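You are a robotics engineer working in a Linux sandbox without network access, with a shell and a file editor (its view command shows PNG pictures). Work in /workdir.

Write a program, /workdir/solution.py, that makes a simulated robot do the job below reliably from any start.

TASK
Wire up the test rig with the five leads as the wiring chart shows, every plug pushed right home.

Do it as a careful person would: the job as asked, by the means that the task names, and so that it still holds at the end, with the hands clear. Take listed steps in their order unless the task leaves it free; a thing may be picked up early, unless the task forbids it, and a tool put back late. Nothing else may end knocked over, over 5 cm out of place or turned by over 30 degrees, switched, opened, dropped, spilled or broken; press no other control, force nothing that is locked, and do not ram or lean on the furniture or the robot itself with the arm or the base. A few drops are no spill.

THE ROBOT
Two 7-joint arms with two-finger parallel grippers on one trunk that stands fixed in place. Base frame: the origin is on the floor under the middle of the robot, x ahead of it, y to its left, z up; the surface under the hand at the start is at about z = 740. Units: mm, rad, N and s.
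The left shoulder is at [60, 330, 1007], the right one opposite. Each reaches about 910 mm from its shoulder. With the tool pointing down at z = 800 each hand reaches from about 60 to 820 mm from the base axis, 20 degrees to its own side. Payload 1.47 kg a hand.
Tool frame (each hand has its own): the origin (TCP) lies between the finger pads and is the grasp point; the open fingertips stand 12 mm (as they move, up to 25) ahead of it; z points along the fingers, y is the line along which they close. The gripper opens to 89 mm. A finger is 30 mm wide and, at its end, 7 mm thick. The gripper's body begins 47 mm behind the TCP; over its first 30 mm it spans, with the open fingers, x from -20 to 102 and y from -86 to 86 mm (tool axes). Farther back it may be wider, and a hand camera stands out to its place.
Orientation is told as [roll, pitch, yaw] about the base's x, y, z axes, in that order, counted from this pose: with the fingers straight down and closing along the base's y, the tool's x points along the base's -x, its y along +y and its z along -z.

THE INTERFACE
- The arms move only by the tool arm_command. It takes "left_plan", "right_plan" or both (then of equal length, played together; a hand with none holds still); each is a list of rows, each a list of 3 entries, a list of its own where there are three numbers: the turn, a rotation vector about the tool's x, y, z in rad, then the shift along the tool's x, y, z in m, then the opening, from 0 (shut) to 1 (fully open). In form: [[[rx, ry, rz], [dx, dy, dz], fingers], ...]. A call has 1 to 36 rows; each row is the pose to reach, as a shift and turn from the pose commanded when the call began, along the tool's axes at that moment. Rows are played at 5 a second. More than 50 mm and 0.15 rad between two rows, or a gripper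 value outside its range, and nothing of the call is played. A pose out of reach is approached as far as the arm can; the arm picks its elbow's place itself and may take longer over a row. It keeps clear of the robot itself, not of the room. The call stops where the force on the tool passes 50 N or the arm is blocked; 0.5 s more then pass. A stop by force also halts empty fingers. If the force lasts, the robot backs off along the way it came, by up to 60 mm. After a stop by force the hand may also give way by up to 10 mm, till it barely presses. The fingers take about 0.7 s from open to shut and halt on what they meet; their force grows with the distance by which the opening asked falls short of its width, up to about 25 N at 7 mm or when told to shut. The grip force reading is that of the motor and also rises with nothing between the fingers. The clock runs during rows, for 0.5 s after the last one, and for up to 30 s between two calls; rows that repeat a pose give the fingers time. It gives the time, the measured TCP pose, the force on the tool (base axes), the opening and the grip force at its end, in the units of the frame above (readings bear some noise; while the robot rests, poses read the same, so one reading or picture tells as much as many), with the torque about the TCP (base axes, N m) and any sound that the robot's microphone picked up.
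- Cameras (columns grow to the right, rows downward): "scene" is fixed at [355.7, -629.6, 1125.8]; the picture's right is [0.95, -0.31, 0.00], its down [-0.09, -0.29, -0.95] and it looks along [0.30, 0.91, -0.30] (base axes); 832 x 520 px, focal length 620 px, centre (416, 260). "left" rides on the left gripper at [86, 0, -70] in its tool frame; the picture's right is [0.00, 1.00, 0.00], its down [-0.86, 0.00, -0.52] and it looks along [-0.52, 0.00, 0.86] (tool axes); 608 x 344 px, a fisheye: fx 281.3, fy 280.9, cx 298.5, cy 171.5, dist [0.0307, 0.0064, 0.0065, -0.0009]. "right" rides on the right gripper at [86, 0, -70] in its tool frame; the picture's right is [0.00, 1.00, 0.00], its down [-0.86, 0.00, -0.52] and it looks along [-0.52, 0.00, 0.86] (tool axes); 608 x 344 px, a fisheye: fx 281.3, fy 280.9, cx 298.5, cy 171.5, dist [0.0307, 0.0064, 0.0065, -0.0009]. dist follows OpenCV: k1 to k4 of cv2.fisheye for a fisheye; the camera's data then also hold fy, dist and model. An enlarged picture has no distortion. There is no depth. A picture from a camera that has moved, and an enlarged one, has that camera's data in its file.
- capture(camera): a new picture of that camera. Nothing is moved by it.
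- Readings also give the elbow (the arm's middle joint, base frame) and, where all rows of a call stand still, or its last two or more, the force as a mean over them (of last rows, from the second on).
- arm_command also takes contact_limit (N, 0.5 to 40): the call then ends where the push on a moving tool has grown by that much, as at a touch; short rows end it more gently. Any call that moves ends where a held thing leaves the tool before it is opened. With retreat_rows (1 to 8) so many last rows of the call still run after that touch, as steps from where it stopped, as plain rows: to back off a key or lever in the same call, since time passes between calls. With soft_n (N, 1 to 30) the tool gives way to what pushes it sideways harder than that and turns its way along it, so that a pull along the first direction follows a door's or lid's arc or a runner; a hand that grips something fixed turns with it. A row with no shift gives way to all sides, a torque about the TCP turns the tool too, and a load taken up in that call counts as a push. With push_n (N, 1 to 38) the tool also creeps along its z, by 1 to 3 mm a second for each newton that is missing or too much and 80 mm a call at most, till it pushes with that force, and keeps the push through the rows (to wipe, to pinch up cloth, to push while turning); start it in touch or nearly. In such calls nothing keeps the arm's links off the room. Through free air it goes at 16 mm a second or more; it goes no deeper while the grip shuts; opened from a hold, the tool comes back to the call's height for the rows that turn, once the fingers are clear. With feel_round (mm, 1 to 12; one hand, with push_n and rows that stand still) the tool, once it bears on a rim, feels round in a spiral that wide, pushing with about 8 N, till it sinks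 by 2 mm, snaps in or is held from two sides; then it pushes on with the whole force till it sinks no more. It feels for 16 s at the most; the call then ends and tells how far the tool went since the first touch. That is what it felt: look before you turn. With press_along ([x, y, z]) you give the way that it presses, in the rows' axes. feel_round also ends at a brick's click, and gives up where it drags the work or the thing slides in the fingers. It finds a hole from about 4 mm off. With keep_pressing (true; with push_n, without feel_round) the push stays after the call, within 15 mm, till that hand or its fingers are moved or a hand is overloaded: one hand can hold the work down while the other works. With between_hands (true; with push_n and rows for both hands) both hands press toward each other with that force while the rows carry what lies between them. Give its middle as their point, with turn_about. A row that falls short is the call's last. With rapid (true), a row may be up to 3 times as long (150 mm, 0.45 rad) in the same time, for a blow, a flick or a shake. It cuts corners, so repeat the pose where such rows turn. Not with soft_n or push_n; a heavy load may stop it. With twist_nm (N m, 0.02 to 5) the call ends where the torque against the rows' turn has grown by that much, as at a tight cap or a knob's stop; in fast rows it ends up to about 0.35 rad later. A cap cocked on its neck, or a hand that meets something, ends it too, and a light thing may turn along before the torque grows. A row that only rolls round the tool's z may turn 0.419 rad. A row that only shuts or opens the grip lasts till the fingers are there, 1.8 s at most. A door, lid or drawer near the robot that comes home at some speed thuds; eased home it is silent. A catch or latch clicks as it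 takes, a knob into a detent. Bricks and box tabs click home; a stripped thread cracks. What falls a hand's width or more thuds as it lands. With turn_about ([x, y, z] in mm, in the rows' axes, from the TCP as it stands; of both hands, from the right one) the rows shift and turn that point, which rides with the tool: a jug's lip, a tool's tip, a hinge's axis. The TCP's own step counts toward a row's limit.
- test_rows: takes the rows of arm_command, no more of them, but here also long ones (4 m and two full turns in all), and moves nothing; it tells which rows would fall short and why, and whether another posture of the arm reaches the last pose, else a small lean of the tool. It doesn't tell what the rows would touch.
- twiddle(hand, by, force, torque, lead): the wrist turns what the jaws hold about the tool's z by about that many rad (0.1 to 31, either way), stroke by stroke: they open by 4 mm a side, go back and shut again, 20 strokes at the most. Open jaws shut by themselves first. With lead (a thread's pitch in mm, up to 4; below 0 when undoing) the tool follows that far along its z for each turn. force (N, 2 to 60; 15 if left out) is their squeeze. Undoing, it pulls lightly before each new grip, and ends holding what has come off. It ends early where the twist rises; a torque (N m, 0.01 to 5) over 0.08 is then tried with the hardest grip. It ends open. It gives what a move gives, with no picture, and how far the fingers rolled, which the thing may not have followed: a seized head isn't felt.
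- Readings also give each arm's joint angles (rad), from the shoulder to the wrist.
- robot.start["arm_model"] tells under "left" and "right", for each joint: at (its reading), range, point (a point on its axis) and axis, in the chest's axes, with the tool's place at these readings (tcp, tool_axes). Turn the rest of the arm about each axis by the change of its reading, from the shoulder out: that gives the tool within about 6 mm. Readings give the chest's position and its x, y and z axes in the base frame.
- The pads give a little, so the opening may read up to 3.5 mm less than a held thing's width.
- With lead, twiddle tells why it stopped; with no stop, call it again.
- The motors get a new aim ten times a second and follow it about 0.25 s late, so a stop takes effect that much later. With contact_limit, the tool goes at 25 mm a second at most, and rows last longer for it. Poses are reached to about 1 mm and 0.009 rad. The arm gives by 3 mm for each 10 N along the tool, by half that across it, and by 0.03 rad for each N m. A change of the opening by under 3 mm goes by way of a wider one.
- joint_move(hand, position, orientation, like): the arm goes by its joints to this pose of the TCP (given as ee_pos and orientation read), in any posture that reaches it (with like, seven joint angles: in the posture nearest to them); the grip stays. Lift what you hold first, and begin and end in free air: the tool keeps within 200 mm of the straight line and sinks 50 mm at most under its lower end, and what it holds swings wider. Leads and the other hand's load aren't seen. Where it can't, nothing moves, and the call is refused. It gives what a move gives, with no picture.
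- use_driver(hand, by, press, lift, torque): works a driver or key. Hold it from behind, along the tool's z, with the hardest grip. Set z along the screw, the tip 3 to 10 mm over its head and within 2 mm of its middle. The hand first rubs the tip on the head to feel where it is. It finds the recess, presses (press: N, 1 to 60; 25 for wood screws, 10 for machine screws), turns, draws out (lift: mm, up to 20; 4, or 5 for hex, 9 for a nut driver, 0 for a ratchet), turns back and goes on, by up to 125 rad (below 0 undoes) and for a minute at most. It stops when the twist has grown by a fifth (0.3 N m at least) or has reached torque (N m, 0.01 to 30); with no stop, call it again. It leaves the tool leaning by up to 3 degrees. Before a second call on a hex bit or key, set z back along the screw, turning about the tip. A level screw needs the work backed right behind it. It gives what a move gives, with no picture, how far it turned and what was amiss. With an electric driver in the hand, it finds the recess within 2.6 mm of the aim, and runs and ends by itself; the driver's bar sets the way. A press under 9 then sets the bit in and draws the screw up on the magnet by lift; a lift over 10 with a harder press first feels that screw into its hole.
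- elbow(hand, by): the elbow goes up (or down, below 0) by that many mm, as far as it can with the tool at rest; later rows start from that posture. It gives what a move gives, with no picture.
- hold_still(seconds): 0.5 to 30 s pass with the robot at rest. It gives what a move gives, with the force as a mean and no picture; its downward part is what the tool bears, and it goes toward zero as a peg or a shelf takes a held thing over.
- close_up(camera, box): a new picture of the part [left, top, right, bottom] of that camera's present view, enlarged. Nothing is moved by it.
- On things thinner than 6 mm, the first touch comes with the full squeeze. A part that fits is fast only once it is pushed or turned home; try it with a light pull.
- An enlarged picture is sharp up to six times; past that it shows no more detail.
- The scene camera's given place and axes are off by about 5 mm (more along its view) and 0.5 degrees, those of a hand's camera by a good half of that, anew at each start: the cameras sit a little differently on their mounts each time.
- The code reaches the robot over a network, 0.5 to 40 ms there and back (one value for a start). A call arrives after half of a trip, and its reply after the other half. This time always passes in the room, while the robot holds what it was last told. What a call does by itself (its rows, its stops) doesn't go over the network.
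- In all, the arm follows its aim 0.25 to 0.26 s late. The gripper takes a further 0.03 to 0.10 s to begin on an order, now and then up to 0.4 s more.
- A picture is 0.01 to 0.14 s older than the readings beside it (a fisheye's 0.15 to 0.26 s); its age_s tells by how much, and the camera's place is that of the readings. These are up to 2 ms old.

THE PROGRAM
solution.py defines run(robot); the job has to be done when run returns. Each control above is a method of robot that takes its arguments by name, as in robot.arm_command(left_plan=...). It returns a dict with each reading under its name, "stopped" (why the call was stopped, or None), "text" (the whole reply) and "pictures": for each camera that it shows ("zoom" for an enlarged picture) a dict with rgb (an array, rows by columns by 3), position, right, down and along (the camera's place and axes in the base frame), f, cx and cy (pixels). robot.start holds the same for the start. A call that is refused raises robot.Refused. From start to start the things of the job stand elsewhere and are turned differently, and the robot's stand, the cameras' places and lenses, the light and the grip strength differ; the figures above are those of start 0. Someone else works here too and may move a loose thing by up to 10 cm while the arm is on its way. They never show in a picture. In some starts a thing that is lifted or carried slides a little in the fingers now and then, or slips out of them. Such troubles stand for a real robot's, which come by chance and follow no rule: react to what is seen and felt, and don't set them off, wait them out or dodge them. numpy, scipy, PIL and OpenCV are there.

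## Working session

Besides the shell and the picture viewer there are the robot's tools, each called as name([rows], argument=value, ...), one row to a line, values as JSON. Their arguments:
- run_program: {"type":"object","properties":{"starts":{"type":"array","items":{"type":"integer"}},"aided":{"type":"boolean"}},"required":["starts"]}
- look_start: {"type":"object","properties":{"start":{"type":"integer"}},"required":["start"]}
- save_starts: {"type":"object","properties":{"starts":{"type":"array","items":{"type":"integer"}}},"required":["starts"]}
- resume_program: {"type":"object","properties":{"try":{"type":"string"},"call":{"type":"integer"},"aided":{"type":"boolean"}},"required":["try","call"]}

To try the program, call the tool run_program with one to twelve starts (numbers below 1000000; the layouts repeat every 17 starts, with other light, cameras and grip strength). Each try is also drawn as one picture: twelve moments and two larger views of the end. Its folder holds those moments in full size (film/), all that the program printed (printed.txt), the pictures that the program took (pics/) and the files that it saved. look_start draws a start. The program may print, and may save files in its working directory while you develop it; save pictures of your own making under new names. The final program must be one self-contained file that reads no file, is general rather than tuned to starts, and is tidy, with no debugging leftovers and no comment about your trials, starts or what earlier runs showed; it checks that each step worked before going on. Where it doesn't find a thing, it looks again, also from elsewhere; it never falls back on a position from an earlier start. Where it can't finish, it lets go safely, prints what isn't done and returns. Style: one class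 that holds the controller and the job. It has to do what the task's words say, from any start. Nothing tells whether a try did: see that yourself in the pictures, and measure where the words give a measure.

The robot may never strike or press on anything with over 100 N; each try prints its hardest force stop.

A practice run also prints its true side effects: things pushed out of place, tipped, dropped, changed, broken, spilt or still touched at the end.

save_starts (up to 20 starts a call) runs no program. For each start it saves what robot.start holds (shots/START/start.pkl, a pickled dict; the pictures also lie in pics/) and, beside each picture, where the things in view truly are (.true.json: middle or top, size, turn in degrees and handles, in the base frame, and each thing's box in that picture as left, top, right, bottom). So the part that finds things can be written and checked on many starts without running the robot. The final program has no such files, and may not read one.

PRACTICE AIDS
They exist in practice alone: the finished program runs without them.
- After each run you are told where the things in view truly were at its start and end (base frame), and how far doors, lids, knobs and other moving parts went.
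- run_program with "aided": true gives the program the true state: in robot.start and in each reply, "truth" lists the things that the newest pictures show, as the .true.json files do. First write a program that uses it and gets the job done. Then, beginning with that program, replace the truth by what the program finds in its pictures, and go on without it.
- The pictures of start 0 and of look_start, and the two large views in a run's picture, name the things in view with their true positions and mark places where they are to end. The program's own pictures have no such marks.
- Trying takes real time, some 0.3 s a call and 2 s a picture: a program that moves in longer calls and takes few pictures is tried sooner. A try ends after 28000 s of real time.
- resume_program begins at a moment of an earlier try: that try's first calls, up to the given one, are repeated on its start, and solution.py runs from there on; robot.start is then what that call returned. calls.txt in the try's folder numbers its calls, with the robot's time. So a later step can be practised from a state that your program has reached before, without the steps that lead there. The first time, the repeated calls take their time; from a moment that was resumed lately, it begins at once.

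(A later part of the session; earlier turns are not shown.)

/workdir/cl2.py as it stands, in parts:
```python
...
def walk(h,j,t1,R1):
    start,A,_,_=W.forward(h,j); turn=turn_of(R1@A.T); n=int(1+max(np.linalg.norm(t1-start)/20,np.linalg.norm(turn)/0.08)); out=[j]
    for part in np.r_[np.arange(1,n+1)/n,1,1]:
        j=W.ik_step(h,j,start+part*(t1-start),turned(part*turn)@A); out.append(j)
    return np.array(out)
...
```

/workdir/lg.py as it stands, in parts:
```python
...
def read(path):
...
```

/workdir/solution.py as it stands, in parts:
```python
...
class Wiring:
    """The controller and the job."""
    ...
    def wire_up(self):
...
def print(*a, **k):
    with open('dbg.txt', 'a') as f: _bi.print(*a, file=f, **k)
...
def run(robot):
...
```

```bash
cd /workdir; cat src/f_hand.py
```

```text
    # ---------------------------------------------------------------- handling plugs

    def plug_pose(self, hand, plug, height=None, pitch=0.0):
        """A plug's pose in the base frame: where it is, or with its underside at that height."""
        rig, (length, _, thickness) = self.rig[hand], BODY[plug["kind"]]
        if height is None:
            height = SOCKET_HEIGHT - thickness / 2 if "socket" in plug else 0
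        axes = axes_of(rig[3] + plug["yaw"], pitch)
        return self.from_rig(rig, np.r_[plug["at"], height + thickness / 2]) + axes[:, 0] * length / 2, axes

    @staticmethod
    def usual_grip(kind):
        """A plug's pose in the tool's frame when it is held as intended."""
        tool = tool_axes(0, GRIP_LEAN)
        tips = np.array([-GRIP_BACK, 0, TIP_GAP - BODY[kind][2] / 2])
        return tool.T @ -tips + (0, 0, FINGER_REACH), tool.T

    @staticmethod
    def tool_pose(grip, origin, axes):
        """The tool's pose that brings a plug held with this grip to that pose."""
        tool = axes @ grip[1].T
        return origin - tool @ grip[0], tool

    def tool_over(self, hand, plug, height=None, pitch=0.0):
        return self.tool_pose(self.usual_grip(plug["kind"]), *self.plug_pose(hand, plug, height, pitch))

    def approach(self, hand, plug):
        """The tool's poses high over a plug, just over it and at it."""
        tcp, tool = self.tool_over(hand, plug)
        return [(tcp + height * UP, tool) for height in (110, 48, 0)]

    def held_pose(self, hand):
        tcp, tool = self.pose(hand)
        return tcp + tool @ self.grip[0], tool @ self.grip[1]

    def holds(self, hand, kind):
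        return self.opening[hand] == 0 and abs(self.state[hand + "_opening"] - BODY[kind][1]) < 1.5

    def hover(self, hand, plug):
        """Bring the open fingers just over a plug. Gives a picture of it."""
        high, low, _ = self.approach(hand, plug)
        opening = max(BODY[plug["kind"]][1], 14) + 10
        if np.linalg.norm(self.aim[hand][0][:2] - high[0][:2]) > 10:
            self.travel(hand, *high, opening=opening, rest=0)
        self.travel(hand, *low, opening=opening, rest=6)
        return self.look(hand, (208, 70, 388, 250))

    def plug_in_socket(self, hand, name, view):
        """The pose of the plug in a socket and how far it is from home; None if none is seen."""
        home, axes = self.plug_pose(hand, seated(name))
        origin, found, share = self.search_plug(
            view, SOCKETS[name][1], home, axes, (range(-10, 2), (-1, 0, 1), [0]), ([0], [0], (-0.04, 0, 0.04)),
            (2, 1, 0.3, 0.02, 0.02, 0.03), lambda points: points[:, 0] < -1.15)
        print('   socket', name, axes.T @ (origin - home), round(share, 2))  #DBG
        return (origin, found, axes[:, 0] @ (home - origin)) if share > 0.5 else None

    def locate(self, hand, plug):
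        """Look at a plug from close by. Gives its pose."""
        kind, view = plug["kind"], self.hover(hand, plug)
        if kind == "cable":
            return self.plug_pose(hand, plug)
        if "socket" in plug:
            found = self.plug_in_socket(hand, plug["socket"], view)
            if found is None:
                raise RuntimeError(f"no plug is seen in {plug['socket']}")
            return found[:2]
        found = self.lying_plug(view, kind, *self.plug_pose(hand, plug))
        if found[2] < 0.85:
            propped = self.propped_plug(view, kind, *self.plug_pose(hand, plug))
            print('   locate', round(found[2], 2), round(propped[2], 2), propped[0][2] - BENCH_Z, turn_of(self.plug_pose(hand, plug)[1].T @ propped[1]))  #DBG
            found = propped if propped[2] > found[2] + 0.1 else found
        rivals = [self.lying_plug(view, other, *self.plug_pose(hand, plug))[2]
                  for other in NOSE if other != kind and found[2] < 0.85]
        if found[2] < max([0.6, *rivals]):
            raise RuntimeError(f"a {kind} plug is not where it was seen")
        return found[:2]

    def off_bench(self, hand, tcp, tool):
        """The tool's pose, raised as far as it takes to keep the fingertips off the bench."""
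        lowest = tcp[2] + FINGER_REACH * tool[2, 2] - FINGER_WIDTH / 2 * (abs(tool[2, 0]) - abs(GRIP_LEAN))
        return tcp + max(self.rig[hand][2] + TIP_GAP - lowest, 0) * UP, tool

    def pick(self, hand, plug):
        """Take a plug between the fingers, leaving it where it is. If it lies tilted, so is the
        hand, as far as the arm can."""
        kind = plug["kind"]
        origin, axes = self.locate(hand, plug)
        half, tilt = np.array([BODY[kind][0] / 2, 0, 0]), np.clip(-axes[2, 0], -0.25, 0.25)
        for pitch in (tilt, tilt / 2, 0) if abs(tilt) > 0.08 else (0,):
            upright = axes_of(yaw_of(axes), pitch)
            front = origin + (upright - axes) @ half
            tcp, tool = self.off_bench(hand, *self.tool_pose(self.usual_grip(kind), front - UP, upright))
            tcp[2] -= 1.5 * (kind == "cable")
            if self.rehearse(hand, self.joints(hand), [(tcp + 42 * UP, tool), (tcp, tool)])[0] is not None:
                break
        self.travel(hand, tcp + 42 * UP, tool, rest=0)
        if not self.move(hand, tcp, pace=8, contact_limit=3):
            height = self.pose(hand)[0][2]
            if height > tcp[2] + (9 if kind == "cable" else 4.5):
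                raise RuntimeError(f"the fingers met something beside a {kind} plug")
            self.move(hand, np.r_[tcp[:2], height + 0.5])
        self.move(hand, opening=0, rest=2)
        tcp, tool = self.pose(hand)
        self.grip = (tool.T @ (front - tcp) * (1, 0, 1), self.usual_grip(kind)[1])
        if not self.holds(hand, kind):
            raise RuntimeError(f"the fingers did not shut on the {kind} plug alone")

    def see_grip(self, hand, kind):
        """Measure how the plug sits in the fingers. Gives the picture."""
        view = self.look(hand, (223, 180, 373, 330))
        side = BODY[kind][1] / 2 - ROUNDING - 0.3
        freedom = np.array([2, 1, 2, 0.03, 0.08, 0.02])

        def beyond_pads(points):
            return (points[:, 0] > -3.5) | (np.abs(points[:, 1]) < side)

        found = self.held_pose(hand)
        for _ in range(2):
            found = self.fit_plug(view, kind, *found[:2], freedom, beyond_pads)
        if found[2] < 0.85:
            fits = [self.search_plug(view, kind, *self.held_pose(hand), (range(-9, 10), [aside], range(-6, 7)),
                                     ([0], np.linspace(-0.4, 0.4, 11), [0]), freedom, beyond_pads)
                    for aside in (0, -2, 2)]
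            found = max(found, *fits, key=lambda fit: fit[2])
        origin, axes, share = found
        print('   grip', kind, axes.T @ (origin - self.held_pose(hand)[0]), turn_of(self.held_pose(hand)[1].T @ axes) * 100, round(share, 2))  #DBG
        if share < 0.55:
            raise RuntimeError(f"the {kind} plug is not seen in the fingers")
        tcp, tool = self.pose(hand)
        self.grip = (tool.T @ (origin - tcp), tool.T @ axes)
        return view

    def sits_well(self, kind):
        """Whether the held plug sits so that the fingers stay clear of the rig."""
        tips = self.grip[1].T @ (FINGER_REACH * UP - self.grip[0])
        pitch = turn_of(self.usual_grip(kind)[1].T @ self.grip[1])[1]
        leeway = 1 + 0.2 * min(len(self.tried), 6)
        return tips[0] < 2.5 - GRIP_BACK and tips[2] < 2.5 and -0.1 * leeway < pitch < 0.15 * leeway

    def before_socket(self, hand, kind, mouth, gap):
        """The tool's pose with the held plug's nose `gap` before a socket's mouth."""
        axes = axes_of(self.rig[hand][3])
        return self.tool_pose(self.grip, mouth - axes[:, 0] * (NOSE[kind][0] + gap), axes)

    def mouth(self, hand, name):
        return self.from_rig(self.rig[hand], (0, SOCKETS[name][0], SOCKET_HEIGHT))

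    def sight(self, hand, name):
        """Hold the plug before a socket and measure both in one picture. Gives the socket's mouth."""
        kind, mouth = SOCKETS[name][1], self.mouth(hand, name)
        self.carry(hand, kind, *self.before_socket(hand, kind, mouth, 24), pace=15, rest=6)
        view = self.see_grip(hand, kind)
        if not self.sits_well(kind):
            raise RuntimeError(f"the {kind} plug sits badly in the fingers")
        seen = self.rim_middle(view, self.rig[hand], name)
        if seen is None or np.linalg.norm(seen - mouth) > 1: print('   mouth', name, None if seen is None else seen - mouth)  #DBG
        return mouth if seen is None else seen

    def nose_from(self, hand, kind, mouth):
        """Where the held plug's tip is, seen from a socket's mouth along the rig's axes."""
        origin, axes = self.held_pose(hand)
        return (origin + axes[:, 0] * NOSE[kind][0] - mouth) @ axes_of(self.rig[hand][3])

    def enter(self, hand, kind, mouth):
        """Feed the nose into the socket, making up for the arm's small errors. True once it is in."""
        across = axes_of(self.rig[hand][3]) * (0, 1, 1)
        aim = mouth
        for _ in range(4):
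            for _ in range(5):
                self.carry(hand, kind, *self.before_socket(hand, kind, aim, 3), pace=8)
                error = across @ self.nose_from(hand, kind, mouth)
                if np.linalg.norm(error) < 0.85:
                    break
                aim = aim - 0.5 * error
            self.move(hand, *self.before_socket(hand, kind, aim, -4.5), pace=2.5, contact_limit=13)
            nose = self.nose_from(hand, kind, mouth)
            print('   enter', error, nose)  #DBG
            if nose[0] > 1.4:
                return nose[2] > -0.9
            aim = aim - 0.6 * across @ nose
        return False

    def push_home(self, hand, kind, mouth):
        """Push the plug in to its stop. True if it got there or its catch was heard to take."""
        nose, heard = NOSE[kind][0], False
        for excess in (5, 8):
            self.move(hand, *self.before_socket(hand, kind, mouth, -nose - excess), pace=3, rest=2,
                      contact_limit=32)
            heard = heard or "snap" in self.state["text"]
            depth = self.nose_from(hand, kind, mouth)[0]
            print('   home', self.nose_from(hand, kind, mouth) - (nose, 0, 0), self.force(hand), heard)  #DBG
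            if heard and depth > nose - 1.2 and self.force(hand)[0] < -10:
                break
        self.move(hand, *self.before_socket(hand, kind, mouth, -depth - 0.5))
        return heard or abs(depth - nose) < 1

    def insert(self, hand, name):
        kind = SOCKETS[name][1]
        for higher in (0, 0.9, -0.9):
            mouth = self.sight(hand, name) + higher * UP
            if self.enter(hand, kind, mouth) and self.push_home(hand, kind, mouth):
                self.wired.add(name)
                self.let_go(hand)
                return
        raise RuntimeError(f"the plug did not go into {name}")

    def carry(self, hand, kind, position, axes, **options):
        self.travel(hand, position, axes, **options)
        if not self.holds(hand, kind):
            raise RuntimeError(f"the {kind} plug left the fingers")

    def carry_over(self, hand, plug, height, pitch=0.0, **options):
        """Carry the held plug to this height over a place."""
        self.carry(hand, plug["kind"], *self.tool_pose(self.grip, *self.plug_pose(hand, plug, height, pitch)),
                   **options)

    def set_down(self, hand, plug):
        """Lower the held plug onto the place under it and let go."""
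        pose = self.tool_pose(self.grip, *self.plug_pose(hand, plug, 0.5))
        self.move(hand, *self.off_bench(hand, *pose), pace=10, contact_limit=3)
        self.let_go(hand)

    def let_go(self, hand):
        """Open the fingers a little and lift them clear."""
        if self.opening[hand] == 0:
            self.move(hand, opening=self.state[hand + "_opening"] + 10, rest=2)
        self.rise(hand, BENCH_Z + 100)

    def check_socket(self, name, hand=None):
        """Look whether the plug is home in its socket, and push it again if it stands out."""
        plug = seated(name)
        if hand is None:
            hand = self.able_hand(plug, lambda hand: self.approach(hand, plug))
            if hand is None:
                raise RuntimeError(f"no arm reaches {name}")
            self.prepare(hand, self.approach(hand, plug))
        found = self.plug_in_socket(hand, name, self.hover(hand, plug))
        if found is None:
            self.wired.discard(name)
            self.pictures.clear()
        elif found[2] < 1.8:
            self.checked.add(name)
        else:
            self.pick(hand, plug)
            self.push_home(hand, plug["kind"], self.mouth(hand, name))
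            self.let_go(hand)
```

```bash
cd /workdir; cat src/g_plan.py
```

```text
    # ---------------------------------------------------------------- planning

    @staticmethod
    def trailing(lead, side, goal, sweep):
        """Where a lead's other plug comes to lie when the one on this side is taken to the goal:
        over the bench (sweep None) or hoisted. None if the two would cross."""
        other, toward = lead["ends"][1 - side], 2 * side - 1
        if "socket" in other:
            return other if sweep is None and goal.get("socket") not in (None, other["socket"]) else None
        if sweep is None:
            ahead, aside = (other["at"] - goal["at"]) * (1, toward)
            if aside < 35 or "socket" in lead["ends"][side]:
                return None
            lag = 30 * ramp(aside, 200, 140)
            aside = np.clip(aside + 0.25 * max(-ahead, 0), 55, 145)
            ahead = 0.28 * ahead if ahead > 0 else max(0.65 * ahead - 5 - lag, -115)
        else:
            ahead = -0.6 * max(sweep, 0) - (27 if "socket" in goal else 0)
            aside = 70 + min(sweep, 0.4 * sweep)
        yaw = toward * (0.005 * (aside - 56) + 0.0085 * max(-ahead - 20, 0))
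        return plug_at(goal["kind"], goal["at"] + (ahead, toward * aside), yaw)

    def options(self, leads):
        """The ways in which the leads may come to lie, beginning with the present ones, and the
        moves between them. A lead is put aside once at most before it is wired."""
        layouts, moves = [dict(lead, owner=owner) for owner, lead in enumerate(leads)], []

        def add(source, result, **move):
            moves.append(dict(move, source=source, result=result, lead=layouts[source]))

        def offer(source, side, goal, sweep, result=None):
            lead = layouts[source]
            plug, other = lead["ends"][side], self.trailing(lead, side, goal, sweep)
            if (other is None or "hidden" in plug or not self.in_reach(plug, goal)
                    or not all(MAT_Y[0] < end["at"][1] < MAT_Y[1] for end in (goal, other))):
                return
            after = self.layout([goal, other][::1 - 2 * side])
            if result is None:
                layouts.append(dict(after, owner=lead["owner"]))
            add(source, result or len(layouts) - 1, side=side, plug=plug, goal=goal, sweep=sweep, after=after)

        for owner, lead in enumerate(leads):
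            kind, first = lead["ends"][0]["kind"], len(layouts)
            if lead["done"]:
                continue
            for side, plug in enumerate(lead["ends"]):
                for x, aside in itertools.product((-170, -120, -65), (-160, -80, -40, 0, 40, 80, 160)):
                    if np.hypot(x - plug["at"][0], aside) > 30:
                        offer(owner, side, plug_at(kind, (x, plug["at"][1] + aside)), None)
                for y in range(-540 - 50 * side, 1 - 50 * side, 50):
                    offer(owner, side, plug_at(kind, (LANDING_X - 15, y)), 0.0)
            if lead["pair"] is None:
                ways = [(part, turn) for part in np.linspace(0.2, 0.8, 7) for turn in (0, np.pi)
                        if lead["shown"][int(part * len(lead["shown"])) - 8:][:16].mean() > 0.5
                        and -245 < on_cable(lead["course"], part, turn)["at"][0] < -40]
                holds = [on_cable(lead["course"], *way) for way in ways]
                for y in range(-540, -59, 80):
                    after = self.layout([plug_at(kind, (-80, y + aside)) for aside in (32, -32)])
                    layouts.append(dict(after, owner=owner))
                    for way, hold in zip(ways, holds):
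                        add(owner, len(layouts) - 1, side=None, plug=hold, goal=on_cable(after["course"], *way),
                            sweep=0.0, after=after)
            sources = [owner, *range(first, len(layouts))]
            for pair in CHART:
                if pair == lead["pair"] or (lead["pair"] is None and SOCKETS[pair[0]][1] == kind
                                            and not self.wired & set(pair)):
                    layouts.append(dict(self.layout([seated(name) for name in pair]), owner=owner))
                    for source, side, sweep in itertools.product(sources, (0, 1), (None, *SWEEPS)):
                        offer(source, side, seated(pair[side]), sweep, len(layouts) - 1)
        return layouts, moves

    def in_reach(self, plug, goal):
        """Whether, by a rough rule, one hand gets from a plug to the goal."""
        places = self.from_rig(self.rig["left"], [(*plug["at"], 0), (*goal["at"], 0)])[:, :2]
        by_wall = max(plug["at"][1], goal["at"][1]) > -125 and min(plug["at"][1], goal["at"][1]) < -340
        return not by_wall and any(np.linalg.norm(places - SHOULDER[hand], axis=1).max() < REACH for hand in HANDS)

    @staticmethod
    def gauge(layouts):
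        """A function that gives the least distance of some places from each of the layouts."""
        corner, size = np.array([MAP_X[0], MAP_Y[0]]), np.diff([MAP_X, MAP_Y]).ravel() // 2
        fields = np.zeros((*size, len(layouts)), np.uint8)
        for index, layout in enumerate(layouts):
            lines = [layout["course"]] + [around(end, SILHOUETTE) for end in layout["ends"]]
            free = cv2.polylines(np.ones(size, np.uint8), [np.int32((line - corner)[:, ::-1] / 2) for line in lines],
                                 False, 0)
            fields[..., index] = np.minimum(2 * cv2.distanceTransform(free, cv2.DIST_L2, 3), 255)

        def gap(places):
            cells = np.clip(((places - corner) / 2).astype(int), 0, size - 1)
            return fields[cells[:, 0], cells[:, 1]].min(axis=0).astype(float)

        return gap

    @staticmethod
    def footprint(plug):
        """The places that a plug and the open fingers beside it cover."""
        return around(plug, [(20, 0), *itertools.product((-22, -14, -6, 2, 10), (-21, -11, 0, 11, 21))])

    def awkwardness(self, plug, lead):
        """What it costs to take a lead there, apart from the other leads."""
        (x, y), yaw = plug["at"], plug["yaw"]
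        by_rig = x + 10 * abs(np.cos(yaw)) + 36 * abs(np.sin(yaw))
        course = evenly(lead["course"])
        here = plug.get("part", plug is lead["ends"][1]) * len(course)
        rest = np.vstack([course[np.abs(np.arange(len(course)) - here) > 40]]
                         + [around(end, SILHOUETTE) for end in lead["ends"] if end is not plug])
        return (6 * ramp(y, 30, 5) + 6 * ramp(y, -630, -595) + 4 * ramp(x, -240, -205) + 6 * ramp(by_rig, 5, -8)
                + 3 * ramp(abs(yaw), 2, 0.7) + 10 * ramp(y, -150, -190) * ramp(yaw, 0.8, 0.55)
                + 6 * ramp(y, 0, -30) * ramp(yaw, -0.7, -0.45)
                + 10 * ramp(cdist(self.footprint(plug), rest).min(), 3, 9)
                + 5 * sum(np.linalg.norm(plug["at"] - at) < 12 for at in self.misses))

    def costs(self, layouts, moves, count):
        """The cost of each move by itself, and what each layout of another lead adds to it."""
        gap = self.gauge(layouts)
        fixed = np.array([layout["pair"] is not None for layout in layouts])
        done = np.array([layout["done"] for layout in layouts])
        owners = np.array([layout["owner"] for layout in layouts])
        pairs = np.array([CHART.index(layout["pair"]) if layout["pair"] else -1 for layout in layouts])
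        kinds = np.array([layout["ends"][0]["kind"] for layout in layouts])
        spans = np.array([[end["at"][1] for end in layout["ends"]] for layout in layouts])
        part = np.linspace(0, 1, 16)[:, None]

        def enclosed(plug):
            return done & (plug["at"][0] > -160) & (np.prod(spans - plug["at"][1], axis=1) < 0)

        def taking(lead, plug, hoisting):
            loose = lead["pair"] is None
            above = ((np.arange(len(layouts)) >= count) | (fixed & loose)).astype(float)
            above[list(lead["under"])] = list(lead["under"].values())
            cost = above * (gap(lead["course"]) < 5) * np.where(fixed & ~hoisting, 2, 5)
            for end in lead["ends"] if loose else ():
                cost += (6 if hoisting or end is plug else 1.5) * enclosed(end)
            if "socket" in plug:
                return 7, cost
            near = gap(self.footprint(plug))
            return self.awkwardness(plug, lead), cost + np.where(fixed, 14 * ramp(near, 4, 14),
                                                                 (3 + 5 * above) * ramp(near, 3, 7))

        def leaving(lead, side):
            near = gap(self.footprint(lead["ends"][side]))
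            tail = gap(lead["course"][::1 - 2 * side][:5])
            return np.where(fixed, 12 * ramp(near, 4, 20) + 3 * (tail < 8), 7 * ramp(near, 4, 18))

        own, added, taken = np.zeros(len(moves)), np.zeros((len(moves), len(layouts))), {}
        for index, move in enumerate(moves):
            lead, side, plug, goal, sweep, after = (move[key] for key in
                                                    ("lead", "side", "plug", "goal", "sweep", "after"))
            wiring, hoisting = "socket" in goal, np.bool_(sweep is not None)
            if (id(plug), hoisting) not in taken:
                taken[id(plug), hoisting] = taking(lead, plug, hoisting)
            base, cost = taken[id(plug), hoisting]
            alike = (kinds == goal["kind"]) & ~done & (not after["done"])
            cost = cost + 0.5 * (fixed & ~done) + ((1 if wiring else 3) * ~fixed + 3 * alike) * (gap(after["course"]) < 8)
            if wiring:
                cost = np.where(pairs == CHART.index(after["pair"]), np.inf, cost)
            else:
                base += 2
            for end in (0, 1):
                if "socket" not in after["ends"][end]:
                    base += (1 if wiring else 0.3) * self.awkwardness(after["ends"][end], after)
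                    cost = cost + (1 if wiring else 0.3) * leaving(after, end)
            if side is None:
                base += 6 + 20 * abs(plug["part"] - 0.5) + 0.002 * abs(goal["at"][1] - plug["at"][1])
                cost = cost + 6 * fixed * (gap(after["course"]) < 20)
            elif not after["done"]:
                other = after["ends"][1 - side]
                if hoisting:
                    start = np.array([LANDING_X - 52, goal["at"][1] + (2 * side - 1) * (sweep + 12)])
                    base += 1 + 0.002 * (abs(sweep) + abs(goal["at"][1] - plug["at"][1]))
                else:
                    start = lead["ends"][1 - side]["at"]
                    halfway = (free_course(lead["ends"]) + after["course"]) / 2
                    base += 0.003 * np.linalg.norm(goal["at"] - plug["at"]) + 2 * ("hidden" in lead["ends"][1 - side])
                    cost = cost + 2 * (gap(halfway) < 5) + 3 * fixed * (not wiring) * (
                        gap(plug["at"] + part * (goal["at"] - plug["at"])) < 20)
                cost = cost + 4 * ramp(gap(start + part[3:] * (other["at"] - start)), 10, 22)
            own[index], added[index] = base, np.where(owners == lead["owner"], 0, cost)
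        return own, added

    @staticmethod
    def best_plan(layouts, moves, own, added, count):
        """Beam search for the cheapest order of moves that wires the most."""
        owner, source, result = np.array([(move["lead"]["owner"], move["source"], move["result"]) for move in moves]).T
        unfinished = np.array([not layout["done"] for layout in layouts])
        states, totals, plans = np.arange(count)[None], np.zeros(1), np.zeros((1, 0), int)
        best = (np.inf, [])
        for step in range(count + 3):
            rows, chosen = np.nonzero((states[:, owner] == source) & np.isfinite(own))
            states = states[rows]
            totals = totals[rows] + (own[chosen] + added[chosen[:, None], states].sum(axis=1)) * (1 + 0.02 * step)
            states[np.arange(len(rows)), owner[chosen]] = result[chosen]
            left = unfinished[states].sum(axis=1)
            order = np.argsort(totals)[:np.isfinite(totals).sum()]
            keep = []
            for level in np.unique(left[order]):
                group = order[left[order] == level][:4000]
                group = group[np.sort(np.unique(states[group] @ 1024 ** np.arange(count), return_index=True)[1])]
                keep.extend(group[:600])
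                if level < unfinished[:count].sum():
                    best = min(best, (totals[group[0]] + 100 * level, [*plans[rows[group[0]]], chosen[group[0]]]))
            states, totals, plans = states[keep], totals[keep], np.c_[plans[rows[keep]], chosen[keep]]
        print('  plan', round(float(best[0]), 1), end='')  #DBG
        return best[1]

    @staticmethod
    def path(move):
        """The stops on a move's way, as (place, height, pitch, pace)."""
        side, plug, goal, sweep = move["side"], move["plug"], move["goal"], move["sweep"]
        if side is None:
            hang = 5 * CABLE_STEPS * max(plug["part"], 1 - plug["part"])
            drop = dict(goal, at=np.array([-75, goal["at"][1]]))
            return [(plug, SKIM, 0, 15), (plug, hang + 100, 0, 22), (drop, hang + 100, 0, 22),
                    (drop, hang + 20, 0, 12), (goal, 10, 0, 12)]
        kind, toward = plug["kind"], 2 * side - 1
        end = plug_at(kind, (LANDING_X, goal["at"][1])) if "socket" in goal else goal
        start = plug_at(kind, (min(plug["at"][0], LANDING_X), plug["at"][1]), plug["yaw"])
        clear = [(start, 4, 0, 8)] if plug["at"][0] > -38 and "socket" not in plug else []
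        if sweep is None:
            height = CARRY if "socket" in goal else SKIM
            return clear + [(start, height, 0, 22), (end, height, 0, 22)]
        top = plug_at(kind, np.clip(move["lead"]["ends"][1 - side]["at"] + (50, -20 * toward), (-130, -590), (-45, -20)))
        drop = plug_at(kind, end["at"] + (12, toward * sweep))
        end = plug_at(kind, end["at"] + (0, toward * min(sweep, 0)))
        return clear + [(start, SKIM - 2, 0, 22), (top, TOUCHDOWN, HOIST_TILT, 22), (top, HOISTED, HOIST_TILT, 15),
                        (drop, HOISTED, HOIST_TILT, 18), (drop, TOUCHDOWN, HOIST_TILT, 10), (end, CARRY, 0, 12)]

    def route(self, hand, move):
        """The tool's poses during a move."""
        return (self.approach(hand, move["plug"]) + [self.tool_over(hand, *stop[:3]) for stop in self.path(move)]
                + self.approach(hand, move["goal"])[::-1])

    def able_hand(self, plug, route):
        """The hand that gets through the poses that `route` gives for it with the least strain."""
        for hand in HANDS if plug["at"][1] > -480 else HANDS[::-1]:
            if self.best_posture(hand, route(hand)) is not None:
                return hand
        return None

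    def next_move(self, leads):
        """The first move of the best plan that the arms can carry out, with its hand; or None."""
        layouts, moves = self.options(leads)
        if not moves:
            return None
        own, added = self.costs(layouts, moves, len(leads))
        for earlier in self.tried:
            own += [(1.5 + 1.5 * (move["sweep"] == earlier["sweep"])) * all(
                np.linalg.norm(move[key]["at"] - earlier[key]["at"]) < 25 for key in ("plug", "goal")) for move in moves]
        for attempt in range(150):
            plan = self.best_plan(layouts, moves, own, added, len(leads))
            if not plan:
                break
            checked = plan if attempt < 60 else plan[:1]
            for index in checked:
                if "hand" not in moves[index]:
                    self.assign_hand(moves[index], moves)
            own[[move.get("hand", "") is None for move in moves]] = np.inf
            if np.isfinite(own[checked]).all():
                return moves[plan[0]]
        return None

    def assign_hand(self, move, moves):
        """Note which hand can make a move, or None; and None for all moves of a plug that none can take."""
        plug = move["plug"]
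        move["hand"] = self.able_hand(plug, lambda hand: self.route(hand, move))
        if move["hand"] is None and not self.able_hand(plug, lambda hand: self.approach(hand, plug)):
            for other in moves:
                if other["plug"] is plug:
                    other["hand"] = None

    # ---------------------------------------------------------------- the job

    def make_move(self, move, leads):
        """Take a plug and put it into a socket or on another place of the bench."""
        hand, goal, plug = move["hand"], move["goal"], move["plug"]
        touched = np.r_[move["lead"]["course"][:, 1], move["after"]["course"][:, 1]]
        self.pictures = {y: picture for y, picture in self.pictures.items() if y in SURVEY_Y
                         and not move["lead"]["under"] and not touched.min() - 150 < y < touched.max() + 150}
        self.prepare(hand, self.route(hand, move))
        try:
            self.pick(hand, plug)
        except RuntimeError:
            self.misses.append(plug["at"])
            self.checked.discard(plug.get("socket"))
            raise
        try:
            for place, height, pitch, pace in self.path(move):
                self.carry_over(hand, place, height, pitch, pace=pace, rest=0, eased=height > 2 * CARRY)
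                self.wired.discard(plug.get("socket"))
            if "socket" not in goal:
                self.set_down(hand, goal)
                return
            self.insert(hand, goal["socket"])
        except RuntimeError:
            self.checked.clear()
            if self.holds(hand, plug["kind"]):
                self.put_back(move, leads)
            raise
        self.check_socket(goal["socket"], hand)
        if move["after"]["done"]:
            self.tried.clear()

    def put_back(self, move, leads):
        """Set the held plug down on the clearest place near the hand."""
        hand, kind = move["hand"], move["goal"]["kind"]
        x, y, z = self.to_rig(self.rig[hand], self.held_pose(hand)[0])
        gap = self.gauge([lead for index, lead in enumerate(leads) if index != move["source"]]
                         + [self.layout([end, end]) for end in move["after"]["ends"] if end is not move["goal"]])
        spots = [plug_at(kind, (ahead, np.clip(y + aside, -590, 0)), move["goal"]["yaw"])
                 for ahead in (-55, -75, -95) for aside in range(-40, 41, 10)]
        spot = max(spots, key=lambda spot: min(gap(self.footprint(spot)).min(), 20) - 0.05 * abs(spot["at"][1] - y))
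        if x > LANDING_X + 10:
            self.move(hand, self.aim[hand][0] - 25 * axes_of(self.rig[hand][3])[:, 0], pace=8)
        for height in (max(z, CARRY), SKIM):
            self.carry_over(hand, spot, height, pace=20)
        self.set_down(hand, spot)

    def step(self):
        """Do the next thing that the job needs. False if there is nothing more that can be done."""
        if not self.calibrated:
            self.find_rig()
        if self.wired.issuperset(USED) and not self.inspected:
            self.inspected = True
            self.checked.clear()
        doubtful = [name for name in USED if name in self.wired - self.checked]
        if doubtful:
            self.check_socket(doubtful[0])
            return True
        if self.wired.issuperset(USED):
            return False
        self.inspected = False
        self.survey(SURVEY_Y)
        leads = self.find_leads()
        if len(leads) < len(CHART) or any("hidden" in end for lead in leads if lead["pair"] for end in lead["ends"]):
            self.survey(SECOND_Y, 250, 0.0)
            leads = self.find_leads()
        print('t', self.state['t'], ' '.join(l['ends'][0]['kind'][0] + ''.join('(W)' if 'socket' in e else '(%d,%d,%d%s)' % (*e['at'], np.degrees(e['yaw']), '?' * ('hidden' in e)) for e in l['ends']) + ''.join('<%s%.1f' % (leads[u]['ends'][0]['kind'][0], w) for u, w in l['under'].items() if w) for l in leads if not l['done']))  #DBG
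        move = self.next_move(leads)
        if move is None:
            if self.pictures.keys() >= set(SECOND_Y):
                return False
            self.survey(SECOND_Y, 250, 0.0)
            return True
        print(' MOVE', move['hand'], move['goal']['kind'], move['plug']['at'].round(), '->', move['goal'].get('socket', move['goal']['at'].round()), move['sweep'], 'expect', move['after']['ends'][1 - (move['side'] or 0)]['at'].round(), move['plug'].get('part', ''))  #DBG
        self.tried.append(move)
        self.make_move(move, leads)
        return True

    def free_hand(self, hand):
        """Lower whatever the hand still holds, and let go."""
        position = self.aim[hand][0]
        if position[2] > BENCH_Z + CARRY and any(self.holds(hand, kind) for kind in BODY):
            self.move(hand, np.r_[position[:2], BENCH_Z + 40], pace=10, contact_limit=3)
        self.let_go(hand)

    def recover(self):
        """Let go, and bring an arm that is not parked back into a known posture."""
        self.pictures.clear()
        for hand in HANDS:
            self.free_hand(hand)
            if np.linalg.norm(self.aim[hand][0] - PARK[hand]) > 20:
                self.take_posture(hand, next(self.hub_postures(hand)))
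                self.park(hand)

    @staticmethod
    def attempt(action, *arguments):
        """Run an action. Gives what it gives, or None if it met with trouble of any kind."""
        try:
            return action(*arguments)
        except Exception as trouble:
            print("Trouble:", trouble)
            if not isinstance(trouble, RuntimeError): print(_tb.format_exc())  #DBG
            return None

    def wire_up(self):
        for _ in range(MOST_STEPS):
            going = self.attempt(self.step)
            if going is None:
                self.attempt(self.recover)
            if going is False or self.state["t"] > TIME_LIMIT:
                break
            if self.state['t'] > 2400: break  #DBG
        for hand in HANDS:
            self.attempt(self.free_hand, hand)
            self.attempt(self.park, hand)
        missing = [" - ".join(pair) for pair in CHART if not (self.wired & self.checked).issuperset(pair)]
        print("Not done: " + ", ".join(missing) if missing else "All five leads are wired and seen to be home.")
```

```bash
cd /workdir; cat > mkfinal.sh <<'EOF'
#!/bin/bash
cd /workdir
python - <<'PY'
import glob
parts = [open(f).read() for f in sorted(glob.glob('src/[a-s]_*.py'))]
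text = ''.join(parts)
lines = [l for l in text.split('\n') if '#DBG' not in l and 'self.dbg' not in l]
text = '\n'.join(lines).rstrip('\n') + '\n\n\ndef run(robot):\n    Wiring(robot).wire_up()\n'
open('solution.py', 'w').write(text)
import ast; ast.parse(text)
print(len(lines), 'lines; longest', max(map(len, lines)))
for i, l in enumerate(text.split('\n'), 1):
    if len(l) > 115: print(i, len(l), l.strip()[:80])
PY
EOF
chmod +x mkfinal.sh; ./mkfinal.sh; python -m pyflakes solution.py 2>&1 | head; python -m pycodestyle --max-line-length=120 solution.py 2>&1 | head -30; ls runs | tail -15
```

```text
1519 lines; longest 122
761 116 origin, axes, share = self.lying_plug(view, kind, self.from_rig(rig, origin), ax
844 118 rank = 0.1 * (key in begun) - 0.8 if other is None else score + 0.4 * (key in be
878 122 courses = [evenly(np.vstack([around(lead["ends"][0], (24, 0)), lead["course"], a
1220 117 free = cv2.polylines(np.ones(size, np.uint8), [np.int32((line - corner)[:, ::-1]
1290 122 cost = cost + 0.5 * (fixed & ~done) + ((1 if wiring else 3) * ~fixed + 3 * alike
1310 118 base += 0.003 * np.linalg.norm(goal["at"] - plug["at"]) + 2 * ("hidden" in lead[
1320 119 owner, source, result = np.array([(move["lead"]["owner"], move["source"], move["
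1357 121 top = plug_at(kind, np.clip(move["lead"]["ends"][1 - side]["at"] + (50, -20 * to
1383 121 np.linalg.norm(move[key]["at"] - earlier[key]["at"]) < 25 for key in ("plug", "g
1446 116 spot = max(spots, key=lambda spot: min(gap(self.footprint(spot)).min(), 20) - 0.
1469 117 if len(leads) < len(CHART) or any("hidden" in end for lead in leads if lead["pai
python3.13: No module named pyflakes
python3.13: No module named pycodestyle
028_start315
028_start329
029_start305
030_start300
030_start305
030_start400
030_start402
030_start403
030_start405
030_start406
030_start407
030_start411
030_start413
030_start414
030_start424
```

View /workdir/start0/pics/000_scene.png

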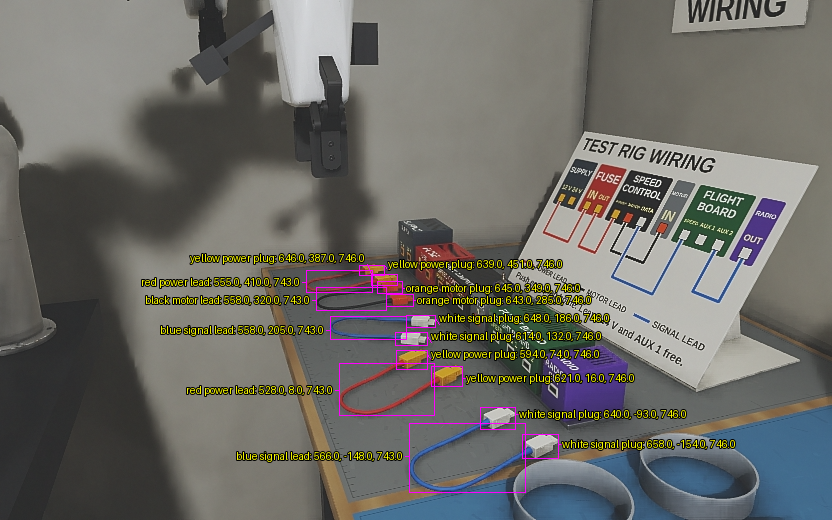

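```bash
cd /workdir; cat ed.py; awk 'length>110 {print FILENAME": "FNR": "length}' src/[a-s]_*.py | grep -v DBG | wc -l; for f in src/[a-s]_*.py; do awk 'length>112 && !/#DBG/ {print FILENAME":"FNR":"length": "$0}' $f; done
python - <<'EOF'
import ast,re
src=open('/workdir/solution.py').read()
t=ast.parse(src)
names=[]
for n in t.body:
    if isinstance(n,ast.Assign):
        for tg in n.targets:
            names+= [x.id for x in ast.walk(tg) if isinstance(x,ast.Name)]
    elif isinstance(n,ast.FunctionDef): names.append(n.name)
    elif isinstance(n,(ast.Import,ast.ImportFrom)): names+=[a.asname or a.name for a in n.names]
    elif isinstance(n,ast.ClassDef):
        names+=[m.name for m in n.body if isinstance(m,ast.FunctionDef)]
for nm in names:
    c=len(re.findall(r'\b'+nm+r'\b',src))
    if c<2: print('unused',nm)
# unused locals/args
for f in ast.walk(t):
    if isinstance(f,ast.FunctionDef):
        st={x.id for x in ast.walk(f) if isinstance(x,ast.Name) and isinstance(x.ctx,ast.Store)}|{a.arg for a in f.args.args}
        ld={x.id for x in ast.walk(f) if isinstance(x,ast.Name) and isinstance(x.ctx,ast.Load)}
        u=st-ld-{'_'}
        if u: print(f.name,u)
EOF
```

```text
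def sub(f,a,b):
    s=open('/workdir/src/'+f).read(); assert s.count(a)==1,(f,a,s.count(a)); open('/workdir/src/'+f,'w').write(s.replace(a,b))
def between(f,a,b,new):
    s=open('/workdir/src/'+f).read(); i=s.index(a); j=s.index(b,i); open('/workdir/src/'+f,'w').write(s[:i]+new+s[j:])
43
src/a_head.py:133:113:     points = np.vstack([around(ends[0], [(-13, 0), (back, bulge)]), around(ends[1], [(back, -bulge), (-13, 0)])])
src/d_plug.py:56:115:             colours = sample(view["rgb"], pixels[:, None] + normals[:, None] * (scale[:, None] * steps)[..., None])
src/d_plug.py:67:114:                 return ((self.on_outline(view, outline, *posed(values))[0] - edges) * normals).sum(axis=1) / scale
src/e_survey.py:69:116:                 origin, axes, share = self.lying_plug(view, kind, self.from_rig(rig, origin), axes_of(rig[3] + yaw))
src/e_survey.py:152:118:                 rank = 0.1 * (key in begun) - 0.8 if other is None else score + 0.4 * (key in begun or other in begun)
src/e_survey.py:182:113:                 "pair": next((pair for pair in CHART if sockets & set(pair)), None), "done": None not in sockets}
src/e_survey.py:186:122:         courses = [evenly(np.vstack([around(lead["ends"][0], (24, 0)), lead["course"], around(lead["ends"][1], (24, 0))]))
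src/g_plan.py:76:115:         return not by_wall and any(np.linalg.norm(places - SHOULDER[hand], axis=1).max() < REACH for hand in HANDS)
src/g_plan.py:85:117:             free = cv2.polylines(np.ones(size, np.uint8), [np.int32((line - corner)[:, ::-1] / 2) for line in lines],
src/g_plan.py:155:122:             cost = cost + 0.5 * (fixed & ~done) + ((1 if wiring else 3) * ~fixed + 3 * alike) * (gap(after["course"]) < 8)
src/g_plan.py:175:118:                     base += 0.003 * np.linalg.norm(goal["at"] - plug["at"]) + 2 * ("hidden" in lead["ends"][1 - side])
src/g_plan.py:185:119:         owner, source, result = np.array([(move["lead"]["owner"], move["source"], move["result"]) for move in moves]).T
src/g_plan.py:192:114:             totals = totals[rows] + (own[chosen] + added[chosen[:, None], states].sum(axis=1)) * (1 + 0.02 * step)
src/g_plan.py:199:113:                 group = group[np.sort(np.unique(states[group] @ 1024 ** np.arange(count), return_index=True)[1])]
src/g_plan.py:202:114:                     best = min(best, (totals[group[0]] + 100 * level, [*plans[rows[group[0]]], chosen[group[0]]]))
src/g_plan.py:223:121:         top = plug_at(kind, np.clip(move["lead"]["ends"][1 - side]["at"] + (50, -20 * toward), (-130, -590), (-45, -20)))
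src/g_plan.py:226:115:         return clear + [(start, SKIM - 2, 0, 22), (top, TOUCHDOWN, HOIST_TILT, 22), (top, HOISTED, HOIST_TILT, 15),
src/g_plan.py:231:113:         return (self.approach(hand, move["plug"]) + [self.tool_over(hand, *stop[:3]) for stop in self.path(move)]
src/g_plan.py:249:121:                 np.linalg.norm(move[key]["at"] - earlier[key]["at"]) < 25 for key in ("plug", "goal")) for move in moves]
src/g_plan.py:309:113:                          + [self.layout([end, end]) for end in move["after"]["ends"] if end is not move["goal"]])
src/g_plan.py:312:116:         spot = max(spots, key=lambda spot: min(gap(self.footprint(spot)).min(), 20) - 0.05 * abs(spot["at"][1] - y))
src/g_plan.py:335:117:         if len(leads) < len(CHART) or any("hidden" in end for lead in leads if lead["pair"] for end in lead["ends"]):
unused __init__
spot_rig {'self'}
```

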